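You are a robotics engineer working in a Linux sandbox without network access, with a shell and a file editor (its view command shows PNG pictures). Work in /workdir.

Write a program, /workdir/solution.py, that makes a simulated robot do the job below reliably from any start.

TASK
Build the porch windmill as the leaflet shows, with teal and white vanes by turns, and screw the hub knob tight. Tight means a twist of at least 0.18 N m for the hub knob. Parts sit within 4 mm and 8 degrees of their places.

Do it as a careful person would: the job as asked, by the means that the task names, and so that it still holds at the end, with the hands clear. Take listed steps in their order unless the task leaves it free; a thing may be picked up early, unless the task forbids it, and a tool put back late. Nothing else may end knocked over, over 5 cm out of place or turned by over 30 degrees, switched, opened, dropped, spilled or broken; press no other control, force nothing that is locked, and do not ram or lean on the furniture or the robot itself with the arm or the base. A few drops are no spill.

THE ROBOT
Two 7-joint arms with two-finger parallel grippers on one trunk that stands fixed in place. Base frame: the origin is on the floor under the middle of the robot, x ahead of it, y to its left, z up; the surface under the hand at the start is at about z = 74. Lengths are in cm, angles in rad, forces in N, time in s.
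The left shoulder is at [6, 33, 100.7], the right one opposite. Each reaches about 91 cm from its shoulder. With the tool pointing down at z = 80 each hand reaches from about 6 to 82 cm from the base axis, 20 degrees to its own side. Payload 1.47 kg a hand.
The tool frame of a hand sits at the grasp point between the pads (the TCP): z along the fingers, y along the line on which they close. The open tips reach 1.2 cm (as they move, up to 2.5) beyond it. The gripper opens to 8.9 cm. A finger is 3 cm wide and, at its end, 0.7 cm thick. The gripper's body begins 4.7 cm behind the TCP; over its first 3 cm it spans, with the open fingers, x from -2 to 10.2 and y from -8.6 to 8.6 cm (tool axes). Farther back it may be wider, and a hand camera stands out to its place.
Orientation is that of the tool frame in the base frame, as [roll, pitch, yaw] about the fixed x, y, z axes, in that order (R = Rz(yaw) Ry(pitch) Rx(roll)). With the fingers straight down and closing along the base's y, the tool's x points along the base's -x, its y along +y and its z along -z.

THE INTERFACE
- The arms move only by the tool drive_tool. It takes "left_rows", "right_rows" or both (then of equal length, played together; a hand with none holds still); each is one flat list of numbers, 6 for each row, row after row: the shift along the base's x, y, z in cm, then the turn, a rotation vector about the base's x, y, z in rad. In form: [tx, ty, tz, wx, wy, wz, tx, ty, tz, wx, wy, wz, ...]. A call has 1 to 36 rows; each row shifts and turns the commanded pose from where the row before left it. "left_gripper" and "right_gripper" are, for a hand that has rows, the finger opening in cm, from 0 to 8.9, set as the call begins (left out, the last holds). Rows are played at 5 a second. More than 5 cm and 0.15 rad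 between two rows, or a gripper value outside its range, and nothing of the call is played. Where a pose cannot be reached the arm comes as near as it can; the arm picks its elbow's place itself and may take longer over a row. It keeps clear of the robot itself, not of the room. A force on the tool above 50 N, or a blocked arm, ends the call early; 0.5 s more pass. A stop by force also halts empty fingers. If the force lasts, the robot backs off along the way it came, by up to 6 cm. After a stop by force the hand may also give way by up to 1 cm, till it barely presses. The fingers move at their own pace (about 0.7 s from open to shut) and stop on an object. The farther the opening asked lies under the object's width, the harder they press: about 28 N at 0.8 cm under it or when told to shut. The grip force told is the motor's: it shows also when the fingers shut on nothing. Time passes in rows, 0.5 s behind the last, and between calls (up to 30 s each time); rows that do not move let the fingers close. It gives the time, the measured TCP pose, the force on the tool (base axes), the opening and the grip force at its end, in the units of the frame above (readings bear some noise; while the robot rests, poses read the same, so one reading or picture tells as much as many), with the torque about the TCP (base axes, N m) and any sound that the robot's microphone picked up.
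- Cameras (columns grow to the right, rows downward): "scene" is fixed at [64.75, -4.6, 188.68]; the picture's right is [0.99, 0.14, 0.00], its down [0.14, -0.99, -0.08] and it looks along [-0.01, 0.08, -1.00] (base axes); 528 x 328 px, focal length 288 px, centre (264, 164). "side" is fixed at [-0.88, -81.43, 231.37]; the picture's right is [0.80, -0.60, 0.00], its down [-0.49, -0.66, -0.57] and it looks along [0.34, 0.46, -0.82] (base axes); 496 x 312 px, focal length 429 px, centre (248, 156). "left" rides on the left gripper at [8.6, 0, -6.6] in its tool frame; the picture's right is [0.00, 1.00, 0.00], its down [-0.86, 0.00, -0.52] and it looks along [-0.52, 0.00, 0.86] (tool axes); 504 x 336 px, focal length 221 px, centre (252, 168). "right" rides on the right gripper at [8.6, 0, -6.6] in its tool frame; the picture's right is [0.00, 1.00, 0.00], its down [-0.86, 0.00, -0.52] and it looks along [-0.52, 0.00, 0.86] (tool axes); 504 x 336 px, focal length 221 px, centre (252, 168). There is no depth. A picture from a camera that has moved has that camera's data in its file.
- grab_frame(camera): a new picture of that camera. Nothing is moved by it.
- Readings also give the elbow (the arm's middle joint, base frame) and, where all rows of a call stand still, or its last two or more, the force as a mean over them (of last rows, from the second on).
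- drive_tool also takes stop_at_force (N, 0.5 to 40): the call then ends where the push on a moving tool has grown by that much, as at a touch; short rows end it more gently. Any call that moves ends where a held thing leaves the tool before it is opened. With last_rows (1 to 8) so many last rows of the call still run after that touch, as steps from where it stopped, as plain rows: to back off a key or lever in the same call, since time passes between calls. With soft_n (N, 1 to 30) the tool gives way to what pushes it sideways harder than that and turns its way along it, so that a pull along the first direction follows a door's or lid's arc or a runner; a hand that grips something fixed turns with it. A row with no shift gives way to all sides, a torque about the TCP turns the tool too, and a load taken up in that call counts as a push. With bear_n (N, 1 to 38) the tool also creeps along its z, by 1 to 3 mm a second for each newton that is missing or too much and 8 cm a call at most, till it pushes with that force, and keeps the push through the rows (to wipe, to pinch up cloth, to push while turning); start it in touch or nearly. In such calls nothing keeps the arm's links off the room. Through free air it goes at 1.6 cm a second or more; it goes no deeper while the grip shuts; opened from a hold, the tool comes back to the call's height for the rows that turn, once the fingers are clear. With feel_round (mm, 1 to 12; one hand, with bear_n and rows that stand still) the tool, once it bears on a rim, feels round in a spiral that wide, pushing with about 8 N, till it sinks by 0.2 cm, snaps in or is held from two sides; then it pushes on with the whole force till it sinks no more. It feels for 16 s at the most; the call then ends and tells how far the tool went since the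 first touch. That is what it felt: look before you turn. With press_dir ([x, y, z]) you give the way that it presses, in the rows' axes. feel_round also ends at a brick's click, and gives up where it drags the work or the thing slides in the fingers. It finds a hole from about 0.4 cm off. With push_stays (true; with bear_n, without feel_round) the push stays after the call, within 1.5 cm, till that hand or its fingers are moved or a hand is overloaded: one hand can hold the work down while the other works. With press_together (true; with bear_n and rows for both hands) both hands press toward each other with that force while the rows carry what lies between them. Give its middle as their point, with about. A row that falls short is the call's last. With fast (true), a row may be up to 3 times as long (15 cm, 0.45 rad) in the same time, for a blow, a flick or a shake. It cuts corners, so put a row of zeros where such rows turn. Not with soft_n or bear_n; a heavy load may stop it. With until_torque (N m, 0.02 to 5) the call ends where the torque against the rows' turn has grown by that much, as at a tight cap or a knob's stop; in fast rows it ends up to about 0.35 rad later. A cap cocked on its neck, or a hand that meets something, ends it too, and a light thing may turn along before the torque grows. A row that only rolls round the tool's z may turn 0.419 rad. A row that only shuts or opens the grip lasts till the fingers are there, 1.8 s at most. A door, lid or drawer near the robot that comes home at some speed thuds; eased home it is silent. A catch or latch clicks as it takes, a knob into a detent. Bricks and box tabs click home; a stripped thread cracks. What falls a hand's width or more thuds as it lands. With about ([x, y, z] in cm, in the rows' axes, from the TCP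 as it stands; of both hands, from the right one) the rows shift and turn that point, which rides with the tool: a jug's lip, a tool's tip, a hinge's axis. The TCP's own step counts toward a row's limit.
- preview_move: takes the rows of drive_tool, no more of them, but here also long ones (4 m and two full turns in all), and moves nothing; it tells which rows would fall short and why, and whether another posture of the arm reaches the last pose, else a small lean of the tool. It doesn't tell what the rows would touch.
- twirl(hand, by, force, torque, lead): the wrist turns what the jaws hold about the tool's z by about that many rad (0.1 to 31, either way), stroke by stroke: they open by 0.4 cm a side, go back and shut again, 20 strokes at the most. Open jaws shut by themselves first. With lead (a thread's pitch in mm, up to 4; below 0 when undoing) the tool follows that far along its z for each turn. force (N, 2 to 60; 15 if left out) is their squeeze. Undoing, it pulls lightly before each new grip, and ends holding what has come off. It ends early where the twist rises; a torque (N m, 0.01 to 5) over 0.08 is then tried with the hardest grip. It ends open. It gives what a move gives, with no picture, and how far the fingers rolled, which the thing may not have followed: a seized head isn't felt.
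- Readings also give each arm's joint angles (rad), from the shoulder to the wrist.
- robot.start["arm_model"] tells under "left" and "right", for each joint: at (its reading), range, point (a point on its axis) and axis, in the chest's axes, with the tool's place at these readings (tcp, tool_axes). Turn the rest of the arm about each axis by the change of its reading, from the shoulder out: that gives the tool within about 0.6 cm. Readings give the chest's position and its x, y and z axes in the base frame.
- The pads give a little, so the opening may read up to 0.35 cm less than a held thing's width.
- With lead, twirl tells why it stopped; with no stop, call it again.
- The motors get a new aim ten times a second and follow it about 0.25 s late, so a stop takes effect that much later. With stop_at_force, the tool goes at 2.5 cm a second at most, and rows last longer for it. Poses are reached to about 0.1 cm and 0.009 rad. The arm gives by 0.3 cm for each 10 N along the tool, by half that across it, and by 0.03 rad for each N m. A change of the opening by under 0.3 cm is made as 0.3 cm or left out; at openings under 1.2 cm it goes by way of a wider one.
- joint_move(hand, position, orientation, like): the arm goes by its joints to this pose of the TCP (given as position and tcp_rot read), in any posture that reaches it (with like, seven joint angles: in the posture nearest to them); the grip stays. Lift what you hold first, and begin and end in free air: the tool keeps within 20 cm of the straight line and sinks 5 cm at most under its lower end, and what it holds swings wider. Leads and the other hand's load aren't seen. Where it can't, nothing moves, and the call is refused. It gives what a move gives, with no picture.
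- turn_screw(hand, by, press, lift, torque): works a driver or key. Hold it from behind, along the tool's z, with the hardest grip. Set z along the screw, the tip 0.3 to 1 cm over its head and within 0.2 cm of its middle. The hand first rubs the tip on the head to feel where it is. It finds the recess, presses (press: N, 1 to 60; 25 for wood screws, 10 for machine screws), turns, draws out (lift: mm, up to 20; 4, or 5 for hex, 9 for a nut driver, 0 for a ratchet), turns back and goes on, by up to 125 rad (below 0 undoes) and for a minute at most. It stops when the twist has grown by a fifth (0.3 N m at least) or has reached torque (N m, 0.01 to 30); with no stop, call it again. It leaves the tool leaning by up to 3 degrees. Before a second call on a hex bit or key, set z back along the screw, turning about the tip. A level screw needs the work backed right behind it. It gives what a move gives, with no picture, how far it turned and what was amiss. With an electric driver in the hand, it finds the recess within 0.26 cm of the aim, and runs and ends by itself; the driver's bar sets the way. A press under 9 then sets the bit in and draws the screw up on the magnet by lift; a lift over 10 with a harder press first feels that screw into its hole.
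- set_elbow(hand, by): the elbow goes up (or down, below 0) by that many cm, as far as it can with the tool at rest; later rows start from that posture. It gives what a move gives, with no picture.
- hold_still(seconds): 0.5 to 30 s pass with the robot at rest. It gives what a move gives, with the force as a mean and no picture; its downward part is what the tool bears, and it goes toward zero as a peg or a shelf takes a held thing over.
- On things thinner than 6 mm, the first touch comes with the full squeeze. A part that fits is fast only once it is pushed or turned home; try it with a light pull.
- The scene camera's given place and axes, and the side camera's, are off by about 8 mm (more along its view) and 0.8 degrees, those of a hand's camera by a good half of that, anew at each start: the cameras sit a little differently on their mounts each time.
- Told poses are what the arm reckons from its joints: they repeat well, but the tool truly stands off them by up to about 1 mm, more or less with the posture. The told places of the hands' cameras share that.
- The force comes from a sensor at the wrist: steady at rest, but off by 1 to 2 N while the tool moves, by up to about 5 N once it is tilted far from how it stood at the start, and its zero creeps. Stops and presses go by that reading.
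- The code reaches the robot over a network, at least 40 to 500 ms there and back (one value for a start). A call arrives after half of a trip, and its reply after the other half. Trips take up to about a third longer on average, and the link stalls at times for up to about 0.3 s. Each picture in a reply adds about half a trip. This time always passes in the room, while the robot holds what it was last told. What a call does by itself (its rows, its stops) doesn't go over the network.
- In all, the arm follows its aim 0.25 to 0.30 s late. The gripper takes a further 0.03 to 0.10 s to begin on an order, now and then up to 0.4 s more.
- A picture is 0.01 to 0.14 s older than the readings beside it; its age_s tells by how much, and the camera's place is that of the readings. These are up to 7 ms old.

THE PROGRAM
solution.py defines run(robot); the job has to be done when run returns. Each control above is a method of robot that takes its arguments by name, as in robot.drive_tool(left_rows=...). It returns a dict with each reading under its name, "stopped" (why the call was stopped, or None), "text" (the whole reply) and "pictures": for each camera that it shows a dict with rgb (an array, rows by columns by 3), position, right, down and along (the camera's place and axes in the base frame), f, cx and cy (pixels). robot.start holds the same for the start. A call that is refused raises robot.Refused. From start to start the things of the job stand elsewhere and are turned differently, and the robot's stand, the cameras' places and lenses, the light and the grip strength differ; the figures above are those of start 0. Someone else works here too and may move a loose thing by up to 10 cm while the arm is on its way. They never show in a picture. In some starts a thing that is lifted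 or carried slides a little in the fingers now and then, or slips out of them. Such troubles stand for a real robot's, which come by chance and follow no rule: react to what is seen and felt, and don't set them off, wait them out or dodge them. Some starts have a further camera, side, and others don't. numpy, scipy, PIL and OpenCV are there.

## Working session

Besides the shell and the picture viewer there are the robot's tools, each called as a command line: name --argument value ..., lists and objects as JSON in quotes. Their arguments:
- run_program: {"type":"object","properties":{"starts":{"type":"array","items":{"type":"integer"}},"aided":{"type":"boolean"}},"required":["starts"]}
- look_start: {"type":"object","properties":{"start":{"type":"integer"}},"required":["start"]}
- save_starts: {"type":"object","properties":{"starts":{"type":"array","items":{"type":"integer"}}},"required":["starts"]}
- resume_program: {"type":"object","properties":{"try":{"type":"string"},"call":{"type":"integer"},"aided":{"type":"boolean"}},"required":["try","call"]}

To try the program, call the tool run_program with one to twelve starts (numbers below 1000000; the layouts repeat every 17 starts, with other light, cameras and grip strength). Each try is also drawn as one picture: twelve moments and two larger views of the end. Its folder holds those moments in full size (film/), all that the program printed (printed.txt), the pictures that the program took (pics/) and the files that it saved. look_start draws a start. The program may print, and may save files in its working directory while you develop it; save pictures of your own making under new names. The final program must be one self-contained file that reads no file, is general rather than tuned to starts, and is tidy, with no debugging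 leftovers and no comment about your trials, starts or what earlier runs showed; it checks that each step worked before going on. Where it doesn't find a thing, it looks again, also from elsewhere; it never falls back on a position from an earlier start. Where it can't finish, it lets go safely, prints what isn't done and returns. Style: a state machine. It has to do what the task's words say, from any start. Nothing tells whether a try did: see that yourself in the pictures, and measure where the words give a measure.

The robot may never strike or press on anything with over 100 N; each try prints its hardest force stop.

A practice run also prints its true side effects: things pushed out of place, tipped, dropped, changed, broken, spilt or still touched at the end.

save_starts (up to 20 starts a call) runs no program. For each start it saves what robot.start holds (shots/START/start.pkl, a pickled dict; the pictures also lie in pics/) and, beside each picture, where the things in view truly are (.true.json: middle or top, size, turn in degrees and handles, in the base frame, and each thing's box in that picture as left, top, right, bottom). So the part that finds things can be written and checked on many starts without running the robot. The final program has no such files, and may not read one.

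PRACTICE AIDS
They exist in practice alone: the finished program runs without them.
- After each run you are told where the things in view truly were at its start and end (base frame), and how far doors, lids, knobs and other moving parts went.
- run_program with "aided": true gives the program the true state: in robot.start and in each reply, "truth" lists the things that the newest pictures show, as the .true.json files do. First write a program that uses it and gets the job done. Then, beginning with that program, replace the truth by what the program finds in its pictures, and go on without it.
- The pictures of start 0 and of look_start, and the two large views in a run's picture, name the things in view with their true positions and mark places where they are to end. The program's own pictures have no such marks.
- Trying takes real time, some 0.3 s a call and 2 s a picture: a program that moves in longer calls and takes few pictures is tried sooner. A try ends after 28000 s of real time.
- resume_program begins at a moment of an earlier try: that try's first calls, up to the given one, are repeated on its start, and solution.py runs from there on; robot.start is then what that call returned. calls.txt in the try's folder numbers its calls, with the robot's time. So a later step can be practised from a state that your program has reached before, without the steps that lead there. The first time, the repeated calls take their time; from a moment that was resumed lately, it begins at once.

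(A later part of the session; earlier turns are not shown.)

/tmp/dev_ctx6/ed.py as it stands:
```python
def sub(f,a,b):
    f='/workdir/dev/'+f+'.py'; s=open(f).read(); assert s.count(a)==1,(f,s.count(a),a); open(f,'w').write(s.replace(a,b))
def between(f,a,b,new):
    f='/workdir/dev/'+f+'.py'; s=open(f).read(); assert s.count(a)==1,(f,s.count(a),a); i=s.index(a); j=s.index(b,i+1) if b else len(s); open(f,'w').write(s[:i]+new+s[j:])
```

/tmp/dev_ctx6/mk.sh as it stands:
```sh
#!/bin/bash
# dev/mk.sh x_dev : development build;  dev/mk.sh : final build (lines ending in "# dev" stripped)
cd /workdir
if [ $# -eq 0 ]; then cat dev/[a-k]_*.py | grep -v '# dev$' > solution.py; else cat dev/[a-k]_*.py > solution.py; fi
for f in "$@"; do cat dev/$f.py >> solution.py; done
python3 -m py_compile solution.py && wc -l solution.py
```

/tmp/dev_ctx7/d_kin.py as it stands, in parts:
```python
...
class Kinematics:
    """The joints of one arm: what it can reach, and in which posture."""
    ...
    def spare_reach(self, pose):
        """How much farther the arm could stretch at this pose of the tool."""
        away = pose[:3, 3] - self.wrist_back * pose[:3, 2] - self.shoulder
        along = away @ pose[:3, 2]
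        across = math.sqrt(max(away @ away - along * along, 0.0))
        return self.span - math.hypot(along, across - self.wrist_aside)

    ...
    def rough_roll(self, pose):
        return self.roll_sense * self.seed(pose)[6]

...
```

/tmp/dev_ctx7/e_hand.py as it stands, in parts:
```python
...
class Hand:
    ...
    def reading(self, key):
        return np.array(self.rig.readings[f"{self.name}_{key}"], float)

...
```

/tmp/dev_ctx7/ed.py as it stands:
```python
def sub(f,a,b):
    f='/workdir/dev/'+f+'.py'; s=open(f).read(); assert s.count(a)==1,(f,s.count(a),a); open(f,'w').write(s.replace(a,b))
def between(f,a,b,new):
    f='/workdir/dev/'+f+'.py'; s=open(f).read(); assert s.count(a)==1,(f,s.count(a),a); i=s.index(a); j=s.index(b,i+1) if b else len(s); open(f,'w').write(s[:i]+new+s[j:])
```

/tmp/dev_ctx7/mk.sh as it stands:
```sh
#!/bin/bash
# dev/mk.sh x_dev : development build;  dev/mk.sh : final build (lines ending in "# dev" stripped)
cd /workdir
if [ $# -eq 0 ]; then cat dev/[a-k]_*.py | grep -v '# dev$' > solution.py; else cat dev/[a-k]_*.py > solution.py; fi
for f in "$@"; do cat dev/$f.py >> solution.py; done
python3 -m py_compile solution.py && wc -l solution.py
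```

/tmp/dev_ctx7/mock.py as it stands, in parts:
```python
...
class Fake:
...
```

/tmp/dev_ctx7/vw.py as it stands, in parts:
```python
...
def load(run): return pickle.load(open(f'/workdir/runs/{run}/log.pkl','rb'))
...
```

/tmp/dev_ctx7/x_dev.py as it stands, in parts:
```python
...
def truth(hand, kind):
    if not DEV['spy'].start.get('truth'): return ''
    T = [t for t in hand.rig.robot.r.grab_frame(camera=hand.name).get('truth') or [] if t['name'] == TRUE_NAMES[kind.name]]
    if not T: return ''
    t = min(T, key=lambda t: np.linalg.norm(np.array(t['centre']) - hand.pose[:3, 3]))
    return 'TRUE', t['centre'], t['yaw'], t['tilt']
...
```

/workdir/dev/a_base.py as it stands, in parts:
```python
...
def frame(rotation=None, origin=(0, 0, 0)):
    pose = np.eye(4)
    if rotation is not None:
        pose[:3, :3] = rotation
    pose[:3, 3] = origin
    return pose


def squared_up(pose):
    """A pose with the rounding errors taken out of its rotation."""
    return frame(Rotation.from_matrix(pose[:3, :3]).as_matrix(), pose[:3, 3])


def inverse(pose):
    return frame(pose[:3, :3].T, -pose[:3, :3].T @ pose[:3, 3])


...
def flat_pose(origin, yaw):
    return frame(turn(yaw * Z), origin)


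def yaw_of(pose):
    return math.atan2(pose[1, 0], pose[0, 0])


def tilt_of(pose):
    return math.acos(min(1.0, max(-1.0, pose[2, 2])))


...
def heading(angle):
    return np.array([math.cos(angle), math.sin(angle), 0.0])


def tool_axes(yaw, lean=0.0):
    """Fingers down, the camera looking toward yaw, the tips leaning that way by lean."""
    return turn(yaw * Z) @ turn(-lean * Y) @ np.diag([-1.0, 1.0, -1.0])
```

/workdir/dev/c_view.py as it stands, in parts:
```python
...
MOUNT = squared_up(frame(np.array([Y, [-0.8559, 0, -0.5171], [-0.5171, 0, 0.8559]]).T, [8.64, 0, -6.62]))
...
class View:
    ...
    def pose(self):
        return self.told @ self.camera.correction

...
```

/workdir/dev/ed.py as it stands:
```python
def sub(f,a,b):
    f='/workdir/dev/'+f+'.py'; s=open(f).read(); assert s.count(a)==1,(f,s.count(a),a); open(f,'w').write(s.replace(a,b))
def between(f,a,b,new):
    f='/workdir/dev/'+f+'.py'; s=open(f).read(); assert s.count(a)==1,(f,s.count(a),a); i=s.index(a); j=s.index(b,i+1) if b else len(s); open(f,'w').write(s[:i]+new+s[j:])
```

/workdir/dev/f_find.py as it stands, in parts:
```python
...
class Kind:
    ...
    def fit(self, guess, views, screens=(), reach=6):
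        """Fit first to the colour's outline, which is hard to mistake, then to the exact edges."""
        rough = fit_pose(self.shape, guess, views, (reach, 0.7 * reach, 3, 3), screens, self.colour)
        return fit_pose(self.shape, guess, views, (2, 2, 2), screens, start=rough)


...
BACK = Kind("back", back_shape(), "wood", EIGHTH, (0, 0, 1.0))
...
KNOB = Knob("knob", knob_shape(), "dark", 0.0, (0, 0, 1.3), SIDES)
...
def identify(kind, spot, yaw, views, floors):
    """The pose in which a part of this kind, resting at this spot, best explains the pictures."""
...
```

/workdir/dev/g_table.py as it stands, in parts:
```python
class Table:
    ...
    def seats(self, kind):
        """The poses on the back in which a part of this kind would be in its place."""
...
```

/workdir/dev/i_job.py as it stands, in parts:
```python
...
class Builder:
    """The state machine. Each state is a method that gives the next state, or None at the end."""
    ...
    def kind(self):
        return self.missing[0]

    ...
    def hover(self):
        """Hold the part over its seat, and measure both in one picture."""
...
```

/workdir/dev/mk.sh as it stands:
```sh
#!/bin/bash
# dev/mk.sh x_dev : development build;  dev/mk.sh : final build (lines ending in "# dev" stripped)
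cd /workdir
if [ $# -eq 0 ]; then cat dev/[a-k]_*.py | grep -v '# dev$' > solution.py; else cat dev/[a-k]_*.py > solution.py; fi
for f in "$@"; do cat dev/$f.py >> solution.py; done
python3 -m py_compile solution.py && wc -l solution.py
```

View /workdir/tmp/a.png

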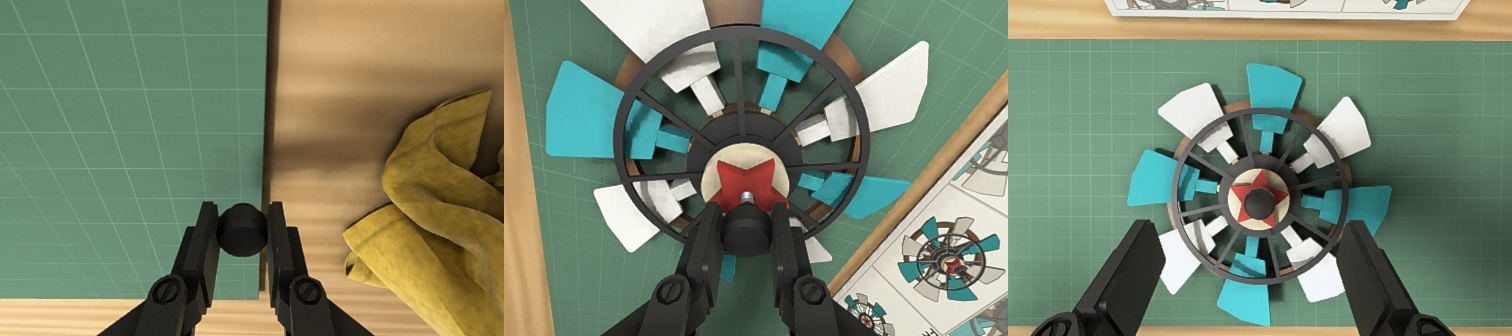

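```bash
cd /workdir && python3 - <<'E'
import sys; sys.path.insert(0,'/workdir/dev')
from ed import sub, between
sub('i_job','''hand.reading("ft_force"), hand.twist, hand.pose[2, 3], (stopped or "")[:70])  # dev''','''hand.reading("ft_force"), hand.twist, hand.pose[:3, 3], hand.reading("joint angles"), "spare", hand.kinematics.spare_reach(hand.aim), truth(hand, BACK), (stopped or "")[:70])  # dev''')
E
dev/mk.sh x_dev
```

```text
2092 solution.py
```

run_program --starts '[180]' --aided true

```text
start 180: the program ran to its end; ended at 917 s after 569 calls; force stops 0; side effects: none; picture: runs/033_start180/film.png
truly, at the start (base frame, cm): windmill back middle [63.2, 12.0, 78.7], turned -90.0 degrees; windmill vane middle [55.3, 32.0, 76.3], turned 0.0 degrees; windmill vane middle [71.3, 31.9, 76.3], turned 0.0 degrees; windmill vane middle [55.4, 41.7, 76.3], turned 0.0 degrees; windmill vane middle [71.4, 41.6, 76.3], turned 0.0 degrees; windmill vane middle [55.4, 51.4, 76.3], turned 0.0 degrees; windmill vane middle [76.4, 56.8, 75.4], turned -177.0 degrees; windmill vane middle [51.1, -9.5, 76.3], turned -90.0 degrees; windmill vane middle [46.6, -29.0, 76.3], turned -64.0 degrees; spoked hoop middle [69.3, -13.1, 76.1], turned -90.0 degrees; hub disc middle [76.1, -33.0, 75.2], turned 45.0 degrees; barn star middle [66.7, -27.9, 75.3], turned -90.0 degrees; hub knob middle [60.3, -30.8, 76.0], turned -55.0 degrees; project board middle [63.2, 12.0, 74.4], turned -90.0 degrees
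truly, at the end (base frame, cm): windmill back middle [63.0, 11.9, 78.7], turned -90.0 degrees; windmill vane middle [71.1, 11.9, 77.1], turned 0.0 degrees; windmill vane middle [68.6, 17.7, 77.1], turned 47.0 degrees; windmill vane middle [68.7, 6.2, 77.1], turned -45.0 degrees; windmill vane middle [63.0, 20.0, 77.1], turned 90.0 degrees; windmill vane middle [63.1, 3.8, 77.1], turned -90.0 degrees; windmill vane middle [54.9, 11.8, 77.1], turned -179.0 degrees; windmill vane middle [57.3, 17.6, 77.1], turned 135.0 degrees; windmill vane middle [57.3, 6.1, 77.1], turned -135.0 degrees; spoked hoop middle [63.0, 11.8, 78.7], turned -90.0 degrees; hub disc middle [63.0, 11.9, 80.4], turned 89.0 degrees; barn star middle [63.3, 11.9, 81.3], turned -89.0 degrees; hub knob middle [63.0, 11.9, 82.9], turned -110.0 degrees; yellow t-shirt middle [56.7, -47.9, 77.4], its own corners (two of the hem, then the upper outer ends) [[66.4, -44.7, 74.3], [57.1, -44.4, 74.1], [49.8, -40.7, 74.4], [60.1, -57.5, 74.1]], the middle of its top edge [47.2, -52.0, 75.1], 23% lying open
the windmill is built; the knob took 0.29 N m
```

```bash
cd /workdir && grep -v '^   #' runs/033_start180/out.txt | sed -n '/^star \[/,/== check/p' | cut -c1-230 | tail -52; grep -c . runs/033_start180/out.txt; echo; for r in 030_start129 030_start127 031_start133 030_start128 030_start125 031_start134; do grep -E '^lowered.*knob' runs/$r/out.txt | awk '{print $NF}' | tail -1; done
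```

```text
pick right cost 8.3 open 4.2 [  -0.      0.     -3.11   -0.12    0.22 -173.61] change [ 0.02  0.05 -0.13  0.29  0.8   0.64] 0.7
== grasp 668.0
down None [-0.01 -0.02 -0.03] -0.1 0.5
== weigh_up 676.4
hold [0. 0. 0. 0. 0. 0.] [0.82 0.79] 2.66
== stage 677.6
way [82. 82. 82. 82. 82. 82. 82. 82. 82.]
hold [0. 0. 0. 0. 0. 0.] [0.81 0.8 ] 2.66
staged [50.57 -8.99 76.18] 0.05 None -0.4
== review 693.4
back [ 0.06 -0.08 -0.02  0.    0.   -0.07] 0.77
review [0.85 0.87 0.87 0.85 0.9  0.88 0.91 0.87 0.56 0.97 0.98]
== select 703.7
   snap 429 11
== inspect 703.7
knob [50.41 -9.03 76.19] moved [-0.17 -0.04  0.02] match 0.93 tilt 0.13
== approach 717.2
pick left cost 0.3 open 4.2 [  -0.      0.     -3.11    0.02    0.16 -131.74] change [ 0.04  0.02 -0.18  0.51  0.22  2.82] 0.79
== grasp 731.4
down None [ 0.03 -0.02 -0.  ] 0.7 0.71
== weigh_up 740.1
hold [0. 0. 0. 0. 0. 0.] [0.75 0.73] 2.63
== hover 741.2
way [82.  82.  86.  87.1 87.1 87.1 87.1 87.1]
hold [ 0.02 -0.01  0.03  0.14  0.13 -0.26] [0.62 0.63] 2.63
back [-0.01 -0.04 -0.05  0.    0.    0.27] 0.75
== lower 749.1
homing [-0.    0.08 -0.  ]
homed [-0.03 -0.03  0.06]
lowered above -0.14 end -0.35 [-0.4  1.1  3.4]  off [-0.    0.01 -0.15  0.27 -0.03 -0.09] 0 knob left
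== engage 755.5
stroke 0.62 turns [-2.1  2.7  6. ] 0.0 [63.11 12.   85.24] [ 0.16  0.6   0.25  1.57 -0.16  1.   -1.9 ] spare 10.61 ('TRUE', [63.1, 12.0, 78.7], -90.0, 0) 
pull 3.8 ('TRUE', [63.1, 11.8, 83.7], 34.0, 0)
== run_down 768.0
drift [ 0.01  0.08 -0.12] [0.  0.2 0.5]
stroke 1.23 turns [-7.9  1.4  9.2] 0.0 [63.01 11.74 85.45] [ 0.17  0.59  0.23  1.57 -0.15  1.   -1.91] spare 10.89 ('TRUE', [63.1, 11.8, 78.7], -90.0, 0) 
drift [-0.04  0.05 -0.06] [-0.3  0.4  0.4]
stroke 1.83 turns [-3.4  1.6  6.6] 0.0 [63.1  11.79 85.41] [ 0.15  0.59  0.25  1.57 -0.17  1.   -1.9 ] spare 10.9 ('TRUE', [63.1, 11.8, 78.7], -90.0, 0) 
drift [-0.01 -0.01 -0.16] [0.  0.4 0.6]
stroke 2.44 turns [-4.2 -0.2  6.6] 0.0 [63.02 11.73 85.15] [ 0.14  0.59  0.27  1.58 -0.17  0.99 -1.9 ] spare 10.91 ('TRUE', [63.1, 11.8, 78.7], -90.0, 0) 
drift [ 0.03 -0.02 -0.  ] [-0.4  0.5  0.9]
stroke 3.04 turns [-2.8  4.6  7.7] 0.0 [63.15 12.04 85.18] [ 0.13  0.6   0.28  1.58 -0.19  0.99 -1.89] spare 10.93 ('TRUE', [63.1, 12.0, 78.7], -90.0, 0) 
drift [ 0.02  0.03 -0.07] [-0.4  0.3  0.7]
stroke 3.65 turns [-6.9  0.3  7.7] 0.0 [63.01 11.76 85.14] [ 0.12  0.6   0.3   1.58 -0.2   0.99 -1.9 ] spare 10.94 ('TRUE', [63.1, 11.8, 78.7], -90.0, 0) 
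drift [ 0.04 -0.03 -0.07] [-0.4  0.3  0.7]
stroke 4.25 turns [-1.2  1.6  6.5] -0.01 [63.15 12.01 85.06] [ 0.12  0.6   0.3   1.58 -0.21  0.99 -1.89] spare 10.95 ('TRUE', [63.1, 12.0, 78.7], -90.0, 0) 
drift [ 0.04 -0.05 -0.1 ] [-0.4  0.1  0.5]
stroke 4.68 turns [-0.1 -0.6  0.6] -0.09 [63.06 11.81 84.93] [ 0.28  0.58  0.09  1.58 -0.06  0.98 -0.79] spare 10.87 ('TRUE', [63.0, 11.9, 78.7], -90.0, 0) stopped in row 17 (left hand): the torque grew by the amount asked; th
== tighten 877.9
drift [-0.03 -0.05 -0.02] [0.  0.2 0.6]
tighten zero -0.020 [0.   0.11 0.12 0.18 0.22 0.26 0.18 0.21 0.17 0.14 0.11 0.09 0.02 0.13 0.19 0.26 0.32] 4.7 peak 0.290 ('TRUE', [63.1, 11.9, 82.9], -110.0, 0) ('TRUE', [63.0, 11.9, 78.7], -90.0, 0) ('TRUE', [63.3, 11.9, 81.3], 
== check 903.6
422

left
left
left
right
right
right
```

```bash
cd /workdir && for d in runs/032_start*; do echo -n "$(basename $d): "; ls $d/pics | grep png | tail -2 | tr '\n' ' '; python3 -c "
import json,glob,numpy as np
f=sorted(glob.glob('$d/pics/*t.json'))[-1]; p=json.load(open(f)); s=33 if 'left' in f else -33
print('shoulder distance about %.1f'%np.hypot(p['position'][0]-2-6,p['position'][1]-s))"; done; cat dev/mock.py | head -30
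```

```text
032_start170: 457_right.png 548_right.png shoulder distance about 67.3
032_start171: 426_right.png 525_right.png shoulder distance about 62.2
032_start172: 432_right.png 516_right.png shoulder distance about 65.2
032_start173: 421_right.png 523_right.png shoulder distance about 64.7
032_start174: 571_right.png 659_right.png shoulder distance about 66.8
032_start175: 490_right.png 586_right.png shoulder distance about 69.8
032_start176: 447_right.png 545_right.png shoulder distance about 69.7
032_start178: 486_left.png 576_left.png shoulder distance about 61.3
032_start179: 471_right.png 561_right.png shoulder distance about 69.6
032_start180: 471_right.png 608_right.png shoulder distance about 72.7
032_start182: 524_right.png 616_right.png shoulder distance about 66.7
032_start184: 464_left.png 563_left.png shoulder distance about 66.0
exec(open('/workdir/dev/env.py').read())
def note(*a): pass
def tw(a,b):
    t=twist_between(a,b); return np.r_[t[:3],np.degrees(t[3:])]
def keep(t): pass
def draw(*a): pass
class Fake:
    def __init__(s,start): s.start=start
def rebuilt(run,layout):
    """Builder with the table made from a run's survey pictures."""
    B=Builder(Fake(pickle.load(open(f'/workdir/shots/{layout}/start.pkl','rb')))); L=load(run); n=2*len(SURVEY_SPOTS)
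    V,cams=views_of(L[:n+2],{h.name:h.camera for h in B.hands})
    for h in cams: find_fingers([v for v in V[:n] if v.hand==h])
    _,spot,yaw=next(BACK.sightings(V[:n],75.0,0.2,1))
    back=calibrate(V[:n],BACK.shape,flat_pose([*spot[:2],75.0],wrap(yaw,EIGHTH))); back=calibrate(V,BACK.shape,back)
    B.table=Table(V[:n],flat_pose(back[:3,3],wrap(yaw_of(back),EIGHTH))); B.V=V; B.L=L
    return B
def place_hand(B,hand,pose):
    j=hand.kinematics.postures(pose)[0]; r=B.rig.readings=dict(B.rig.readings)
    r[hand.name+'_joint angles']=j; r[hand.name+'_position']=pose[:3,3]; r[hand.name+'_tcp_rot']=Rotation.from_matrix(pose[:3,:3]).as_euler('xyz'); hand.aim=pose
def rpy(p): return np.r_[p[:3,3],np.degrees(Rotation.from_matrix(p[:3,:3]).as_euler('xyz'))].round(1)
```

```bash
cd /workdir && python3 - <<'E'
import sys; sys.path.insert(0,'/workdir/dev')
from ed import sub, between
sub('h_plan','''    options = []
    for seat in table.seats(kind):
''','''    options, spare = [], 2.0 if kind is KNOB else 0.5
    for seat in table.seats(kind):
''')
sub('h_plan','''hand.kinematics.spare_reach(tool)) > 0.5:
            options.append((hand.kinematics.rough_roll(hover)''','''hand.kinematics.spare_reach(tool)) > spare:
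            options.append((hand.kinematics.rough_roll(hover)''')
E
python3 - <<'E'
exec(open('/workdir/dev/mock.py').read())
B=Builder(Fake(pickle.load(open('/workdir/shots/0/start.pkl','rb'))))
for h in B.hands:
    k=h.kinematics
    for d in (68,69,70,70.5,71,72,72.7):
        p=k.shoulder+d*heading(-0.6*h.side); print(h.name,d,[round(k.spare_reach(frame(tool_axes(0),[p[0],p[1],z])),2) for z in (85,86.6,87.5)])
E
grep -B8 -A6 'joint_move was refused' runs/030_start124/out.txt runs/031_start131/out.txt | grep -v '   #' | cut -c1-200
```

```text
left 68 [np.float64(3.82), np.float64(3.56), np.float64(3.4)]
left 69 [np.float64(2.83), np.float64(2.58), np.float64(2.42)]
left 70 [np.float64(1.84), np.float64(1.59), np.float64(1.43)]
left 70.5 [np.float64(1.34), np.float64(1.1), np.float64(0.94)]
left 71 [np.float64(0.85), np.float64(0.6), np.float64(0.45)]
left 72 [np.float64(-0.14), np.float64(-0.38), np.float64(-0.54)]
left 72.7 [np.float64(-0.84), np.float64(-1.07), np.float64(-1.22)]
right 68 [np.float64(3.82), np.float64(3.57), np.float64(3.41)]
right 69 [np.float64(2.83), np.float64(2.58), np.float64(2.42)]
right 70 [np.float64(1.84), np.float64(1.6), np.float64(1.44)]
right 70.5 [np.float64(1.35), np.float64(1.1), np.float64(0.95)]
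right 71 [np.float64(0.85), np.float64(0.61), np.float64(0.46)]
right 72 [np.float64(-0.14), np.float64(-0.38), np.float64(-0.53)]
right 72.7 [np.float64(-0.83), np.float64(-1.07), np.float64(-1.22)]
runs/030_start124/out.txt-== weigh_up 401.2
runs/030_start124/out.txt-hold [ 0.1  -0.07 -0.01  0.12  0.02  0.58] [0.43 0.81 0.77] 1.33
runs/030_start124/out.txt-== hover 402.2
runs/030_start124/out.txt-no way 87.38 2.69 [ 50.7  -40.03  81.52] [70.46 -1.6  86.95] -2.71
runs/030_start124/out.txt-no way 87.42 -3.59 [ 50.7  -40.03  81.52] [70.46 -1.6  86.95] -2.71
runs/030_start124/out.txt-way None
runs/030_start124/out.txt:SETBACK the right hand did not get to its goal: joint_move was refused: it found no way there; nothing moved 
runs/030_start124/out.txt-== recover 404.0
runs/030_start124/out.txt-== stage 405.4
runs/030_start124/out.txt-no way 83.52 1.37 [ 50.7  -40.04  93.59] [ 44.28 -13.19  81.45] -2.72
runs/030_start124/out.txt-no way 83.52 -4.92 [ 50.7  -40.04  93.59] [ 44.28 -13.19  81.45] -2.72
runs/030_start124/out.txt-way None
runs/030_start124/out.txt-hold [-0.01  0.05 -0.01  0.12 -0.12 -0.33] [0.69 0.71 0.68 0.66 0.65 0.09 0.21] 1.33
--
runs/031_start131/out.txt-lowered above 1.16 end 1.12 [ 0.2  0.  -0.4]  off [ 0.03 -0.02  1.18 -0.15  0.1   0.13] 0 white vane left
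runs/031_start131/out.txt-== verify 402.7
runs/031_start131/out.txt-back [ 0.   -0.01  0.04  0.    0.    0.01] 0.9
runs/031_start131/out.txt-seated [-0.05 -0.02  0.02  0.02 -0.11  0.12] 0.95 
runs/031_start131/out.txt-== select 408.0
runs/031_start131/out.txt-   snap 287 7
runs/031_start131/out.txt-== inspect 408.0
runs/031_start131/out.txt:SETBACK the right hand did not get to its goal: joint_move was refused: it found no way there; nothing moved 
runs/031_start131/out.txt-== recover 414.3
runs/031_start131/out.txt-recover [ 37.95 -52.01 101.49]
runs/031_start131/out.txt-== review 418.7
runs/031_start131/out.txt-back [-0.03 -0.03 -0.04  0.    0.   -0.02] 0.92
runs/031_start131/out.txt-review [0.89 0.86 0.83 0.86 0.94 0.95 0.93]
runs/031_start131/out.txt-== select 426.3
```

```bash
cd /workdir && python3 - <<'E'
exec(open('/workdir/dev/mock.py').read())
base=pickle.load(open('/workdir/shots/0/start.pkl','rb'))
for run in sorted(os.path.basename(d) for d in glob.glob('/workdir/runs/03[013]_start*')):
    L=load(run); r=L[-2]['read']; s=dict(base); s['chest position']=r['chest position']; s['chest axes']=r['chest axes']
    hand=L[-2]['cam']; p=np.array(r[hand+'_position'])
    out=[]
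    for h in ('left','right'):
        k=Kinematics(s,h); out.append((h+('*' if h==hand else ''),round(float(np.linalg.norm((k.shoulder-p)[:2])),1),round(float(k.spare_reach(frame(tool_axes(0),[p[0],p[1],86.6]))),1)))
    print(run,np.round(r['chest position'],1),'yaw %.1f'%np.degrees(np.arctan2(r['chest axes'][0][1],r['chest axes'][0][0])),out)
E
```

```text
030_start119 [ -0.   -0.  100.7] yaw 0.0 [('left', 65.2, 6.3), ('right*', 67.2, 4.3)]
030_start120 [  0.    0.  100.7] yaw 0.0 [('left', 70.2, 1.4), ('right*', 62.2, 9.3)]
030_start121 [ -0.   -0.  100.7] yaw 0.0 [('left', 63.0, 8.4), ('right*', 65.1, 6.5)]
030_start122 [ -0.   -0.  100.7] yaw 0.0 [('left', 66.1, 5.4), ('right*', 64.8, 6.7)]
030_start123 [ -0.   -0.  100.7] yaw 0.0 [('left', 74.1, -2.4), ('right*', 66.7, 4.8)]
030_start124 [ -0.    0.  100.7] yaw 0.0 [('left', 68.3, 3.3), ('right*', 70.0, 1.6)]
030_start125 [ -0.    0.  100.7] yaw 0.0 [('left', 62.7, 8.8), ('right*', 69.6, 2.0)]
030_start126 [  0.    0.  100.7] yaw 0.0 [('left', 69.1, 2.5), ('right*', 62.2, 9.2)]
030_start127 [ -0.   -0.  100.7] yaw 0.0 [('left*', 61.2, 10.3), ('right', 72.3, -0.7)]
030_start128 [ -0.   -0.  100.7] yaw 0.0 [('left', 61.5, 10.0), ('right*', 69.6, 2.0)]
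030_start129 [ -0.    0.  100.7] yaw 0.0 [('left*', 61.0, 10.5), ('right', 72.8, -1.2)]
030_start130 [ -0.    0.  100.7] yaw 0.0 [('left', 63.8, 7.7), ('right*', 66.7, 4.9)]
031_start131 [ -0.    0.  100.7] yaw 0.0 [('left', 64.5, 7.0), ('right*', 66.6, 4.9)]
031_start132 [ -0.   -0.  100.7] yaw 0.0 [('left', 74.6, -2.9), ('right*', 67.4, 4.2)]
031_start133 [ -0.   -0.  100.7] yaw 0.0 [('left*', 66.1, 5.5), ('right', 72.5, -0.9)]
031_start134 [ -0.    0.  100.7] yaw 0.0 [('left', 62.7, 8.8), ('right*', 69.7, 1.9)]
031_start135 [ -0.   -0.  100.7] yaw 0.0 [('left', 64.2, 7.3), ('right*', 67.0, 4.6)]
031_start140 [ -0.    0.  100.7] yaw 0.0 [('left', 73.8, -2.2), ('right*', 67.3, 4.2)]
031_start143 [ -0.   -0.  100.7] yaw 0.0 [('left', 69.3, 2.3), ('right*', 62.3, 9.2)]
031_start147 [ -0.   -0.  100.7] yaw 0.0 [('left', 63.7, 7.8), ('right*', 66.5, 5.1)]
031_start149 [  0.    0.  100.7] yaw 0.0 [('left', 74.4, -2.8), ('right*', 67.3, 4.3)]
031_start151 [  0.    0.  100.7] yaw 0.0 [('left', 62.6, 8.8), ('right*', 69.6, 2.0)]
031_start152 [ -0.    0.  100.7] yaw 0.0 [('left', 64.3, 7.2), ('right*', 66.9, 4.6)]
031_start160 [ -0.   -0.  100.7] yaw 0.0 [('left', 69.4, 2.2), ('right*', 62.2, 9.3)]
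033_start180 [ -0.   -0.  100.7] yaw 0.0 [('left*', 60.9, 10.6), ('right', 72.6, -1.0)]
```

```bash
cd /workdir && python3 - <<'E'
import json; exec(open('/workdir/dev/mock.py').read())
B=Builder(Fake(pickle.load(open('/workdir/shots/10/start.pkl','rb')))); k=B.hands[1].kinematics
for n in (462,467,471):
    p=json.load(open(f'/workdir/runs/032_start180/pics/{n}_right.json'))
    tool=squared_up(frame(np.array([p['right'],p['down'],p['along']]).T,p['position']))@inverse(MOUNT)
    print(n,tool[:3,3],'lean %.1f deg'%np.degrees(np.arccos(-tool[2,2])),'spare %.2f'%k.spare_reach(tool),'upright %.2f'%k.spare_reach(frame(tool_axes(0),tool[:3,3])))
E
python3 - <<'E'
import sys; sys.path.insert(0,'/workdir/dev')
from ed import sub, between
sub('h_plan','''    options, spare = [], 2.0 if kind is KNOB else 0.5
''','''    options = []
''')
sub('h_plan','''        if min(hand.kinematics.spare_reach(hover), hand.kinematics.spare_reach(tool)) > spare:
''','''        screwing = [frame(tool_axes(0.0), hover[:3, 3])] if kind is KNOB else []
        if min(map(hand.kinematics.spare_reach, [hover, tool, *screwing])) > 0.5:
''')
E
sed -n '/^def choose_seat/,/^def backed_off/p' dev/h_plan.py
```

```text
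462 [ 60.279 -30.738  77.916] lean 0.2 deg spare 18.22 upright 18.15
467 [ 60.299 -30.734  80.947] lean 0.2 deg spare 17.83 upright 17.91
471 [62.99  11.911 86.464] lean 3.8 deg spare 0.74 upright -0.89
def choose_seat(table, hand, kind, hold, width):
    """The seat that the hand reaches best with a part held this way, or None."""
    if not can_fit(kind, hold, width):
        return None
    options = []
    for seat in table.seats(kind):
        hover, tool = (table.back @ pose @ inverse(hold) for pose in (hovering(kind, seat), seat))
        screwing = [frame(tool_axes(0.0), hover[:3, 3])] if kind is KNOB else []
        if min(map(hand.kinematics.spare_reach, [hover, tool, *screwing])) > 0.5:
            options.append((hand.kinematics.rough_roll(hover), seat, hover, tool))
    wanted = WOUND_BACK if kind is KNOB else hand.roll / 2
    for roll, seat, hover, tool in sorted(options, key=lambda option: abs(option[0] - wanted)):
        if hand.reaches(hover, tool):
            return seat
    return None


def backed_off(tool, by=APPROACH):
```

```bash
cd /workdir && python3 - <<'E'
exec(open('/workdir/dev/mock.py').read())
for run in sorted(os.path.basename(d) for d in glob.glob('/workdir/runs/03[013]_start*')+glob.glob('/workdir/runs/027_start*')):
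    L=load(run); t=[]
    for i,e in enumerate(L):
        for name,pose in e.get('fits',[]):
            if name=='knob': t.append(round(math.degrees(tilt_of(pose)),1))
    print(run,t)
E
```

```text
027_start66 [0.1, 0.6, 0.6, 0.6, 0.2, 0.3]
027_start67 [0.0, 0.8, 0.8, 0.8, 0.2, 2.1]
027_start72 [0.1, 0.7, 0.7, 0.8, 0.1, 0.5]
027_start76 [0.1, 0.9, 0.9, 0.9, 0.1, 0.1, 0.6, 0.6, 0.6, 0.3, 11.6]
027_start77 [1.8, 0.3, 0.3, 0.4, 0.1, 0.7]
027_start78 [0.3, 0.5, 0.5, 0.6, 0.2, 0.3, 0.6, 0.6, 0.8, 0.1, 0.7]
027_start80 [0.3, 0.4, 0.4, 0.4, 0.0, 11.7]
027_start82 [2.4, 0.4, 0.9, 0.9, 1.0, 0.0, 0.2, 0.8, 0.8, 0.7, 0.3, 0.8]
030_start119 [0.2, 0.5, 0.5, 0.5, 0.4, 1.0]
030_start120 [0.2, 0.9, 0.9, 0.9, 0.1, 0.7]
030_start121 [0.1, 0.7, 0.7, 0.7, 0.2, 1.1]
030_start122 [0.1, 1.0, 1.0, 0.9, 0.0, 0.0]
030_start123 [0.1, 0.4, 0.4, 0.5, 0.1, 0.9]
030_start124 [1.8, 0.4, 0.4, 0.5, 0.2, 0.3, 0.7]
030_start125 [0.4, 0.4, 0.4, 0.5, 0.3, 0.5, 0.5, 0.6, 0.1, 1.0]
030_start126 [56.9, 56.9, 56.9, 57.2, 0.2, 0.2, 0.5, 0.5, 0.5, 0.1, 0.8]
030_start127 [2.3, 0.5, 0.5, 0.5, 0.6, 0.2, 0.0, 0.8, 0.8, 1.2, 0.3, 0.9]
030_start128 [0.1, 0.7, 0.7, 0.7, 0.1, 0.9]
030_start129 [0.1, 0.9, 0.9, 0.8, 0.1, 0.1, 1.0, 1.0, 1.4, 0.2, 0.1]
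030_start130 [0.3, 0.7, 0.7, 0.7, 0.1, 0.5]
031_start131 [0.3, 0.5, 0.5, 0.6, 0.6, 0.2]
031_start132 [0.3, 0.4, 0.4, 0.5, 0.4, 0.8]
031_start133 [0.2, 0.6, 0.6, 0.6, 0.2, 0.2, 0.7, 0.7, 1.2, 0.1, 0.8]
031_start134 [0.2, 0.5, 0.5, 0.5, 0.1, 0.7]
031_start135 [2.3, 0.2, 0.2, 0.3, 0.3, 0.5]
031_start140 [0.2, 0.8, 0.8, 0.8, 0.0, 0.8]
031_start143 [71.0, 0.1, 0.1, 0.2, 70.5, 65.9, 65.9, 65.9, 0.1, 0.1, 0.6, 0.6, 0.7, 0.1, 0.7]
031_start147 [0.1, 0.5, 0.5, 0.5, 0.3, 0.5]
031_start149 [0.1, 0.8, 0.8, 0.8, 0.1, 0.9]
031_start151 [1.7, 0.6, 0.6, 0.7, 0.1, 0.4]
031_start152 [0.2, 0.5, 0.5, 0.5, 0.2, 0.7]
031_start160 [70.0, 58.7, 58.7, 58.7, 0.2, 0.1, 0.7, 0.7, 0.8, 0.2, 0.9]
033_start180 [0.2, 0.8, 0.8, 0.8, 0.1, 0.1, 0.7, 0.7, 0.7, 0.2, 0.8]
```

```bash
cd /workdir && python3 - <<'E'
import sys; sys.path.insert(0,'/workdir/dev')
from ed import sub, between
sub('f_find','''    return max(identify(kind, best.middle, yaw_of(best.pose), views, floors), best, key=lambda fit: fit.match)
''','''    best = max(identify(kind, best.middle, yaw_of(best.pose), views, floors), best, key=lambda fit: fit.match)
    if kind is KNOB and tilt_of(best.pose) < 0.12:  # On its collar it can only stand square.
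        best.pose = flat_pose(best.middle - kind.middle, yaw_of(best.pose))
    return best
''')
sub('i_job','''hand.twist, hand.pose[:3, 3], hand.reading("joint angles"), "spare", hand.kinematics.spare_reach(hand.aim), truth(hand, BACK), (stopped''','''hand.twist, hand.pose[:3, 3], "spare", hand.kinematics.spare_reach(hand.aim), (stopped''')
E
dev/mk.sh x_dev
```

```text
2096 solution.py
```

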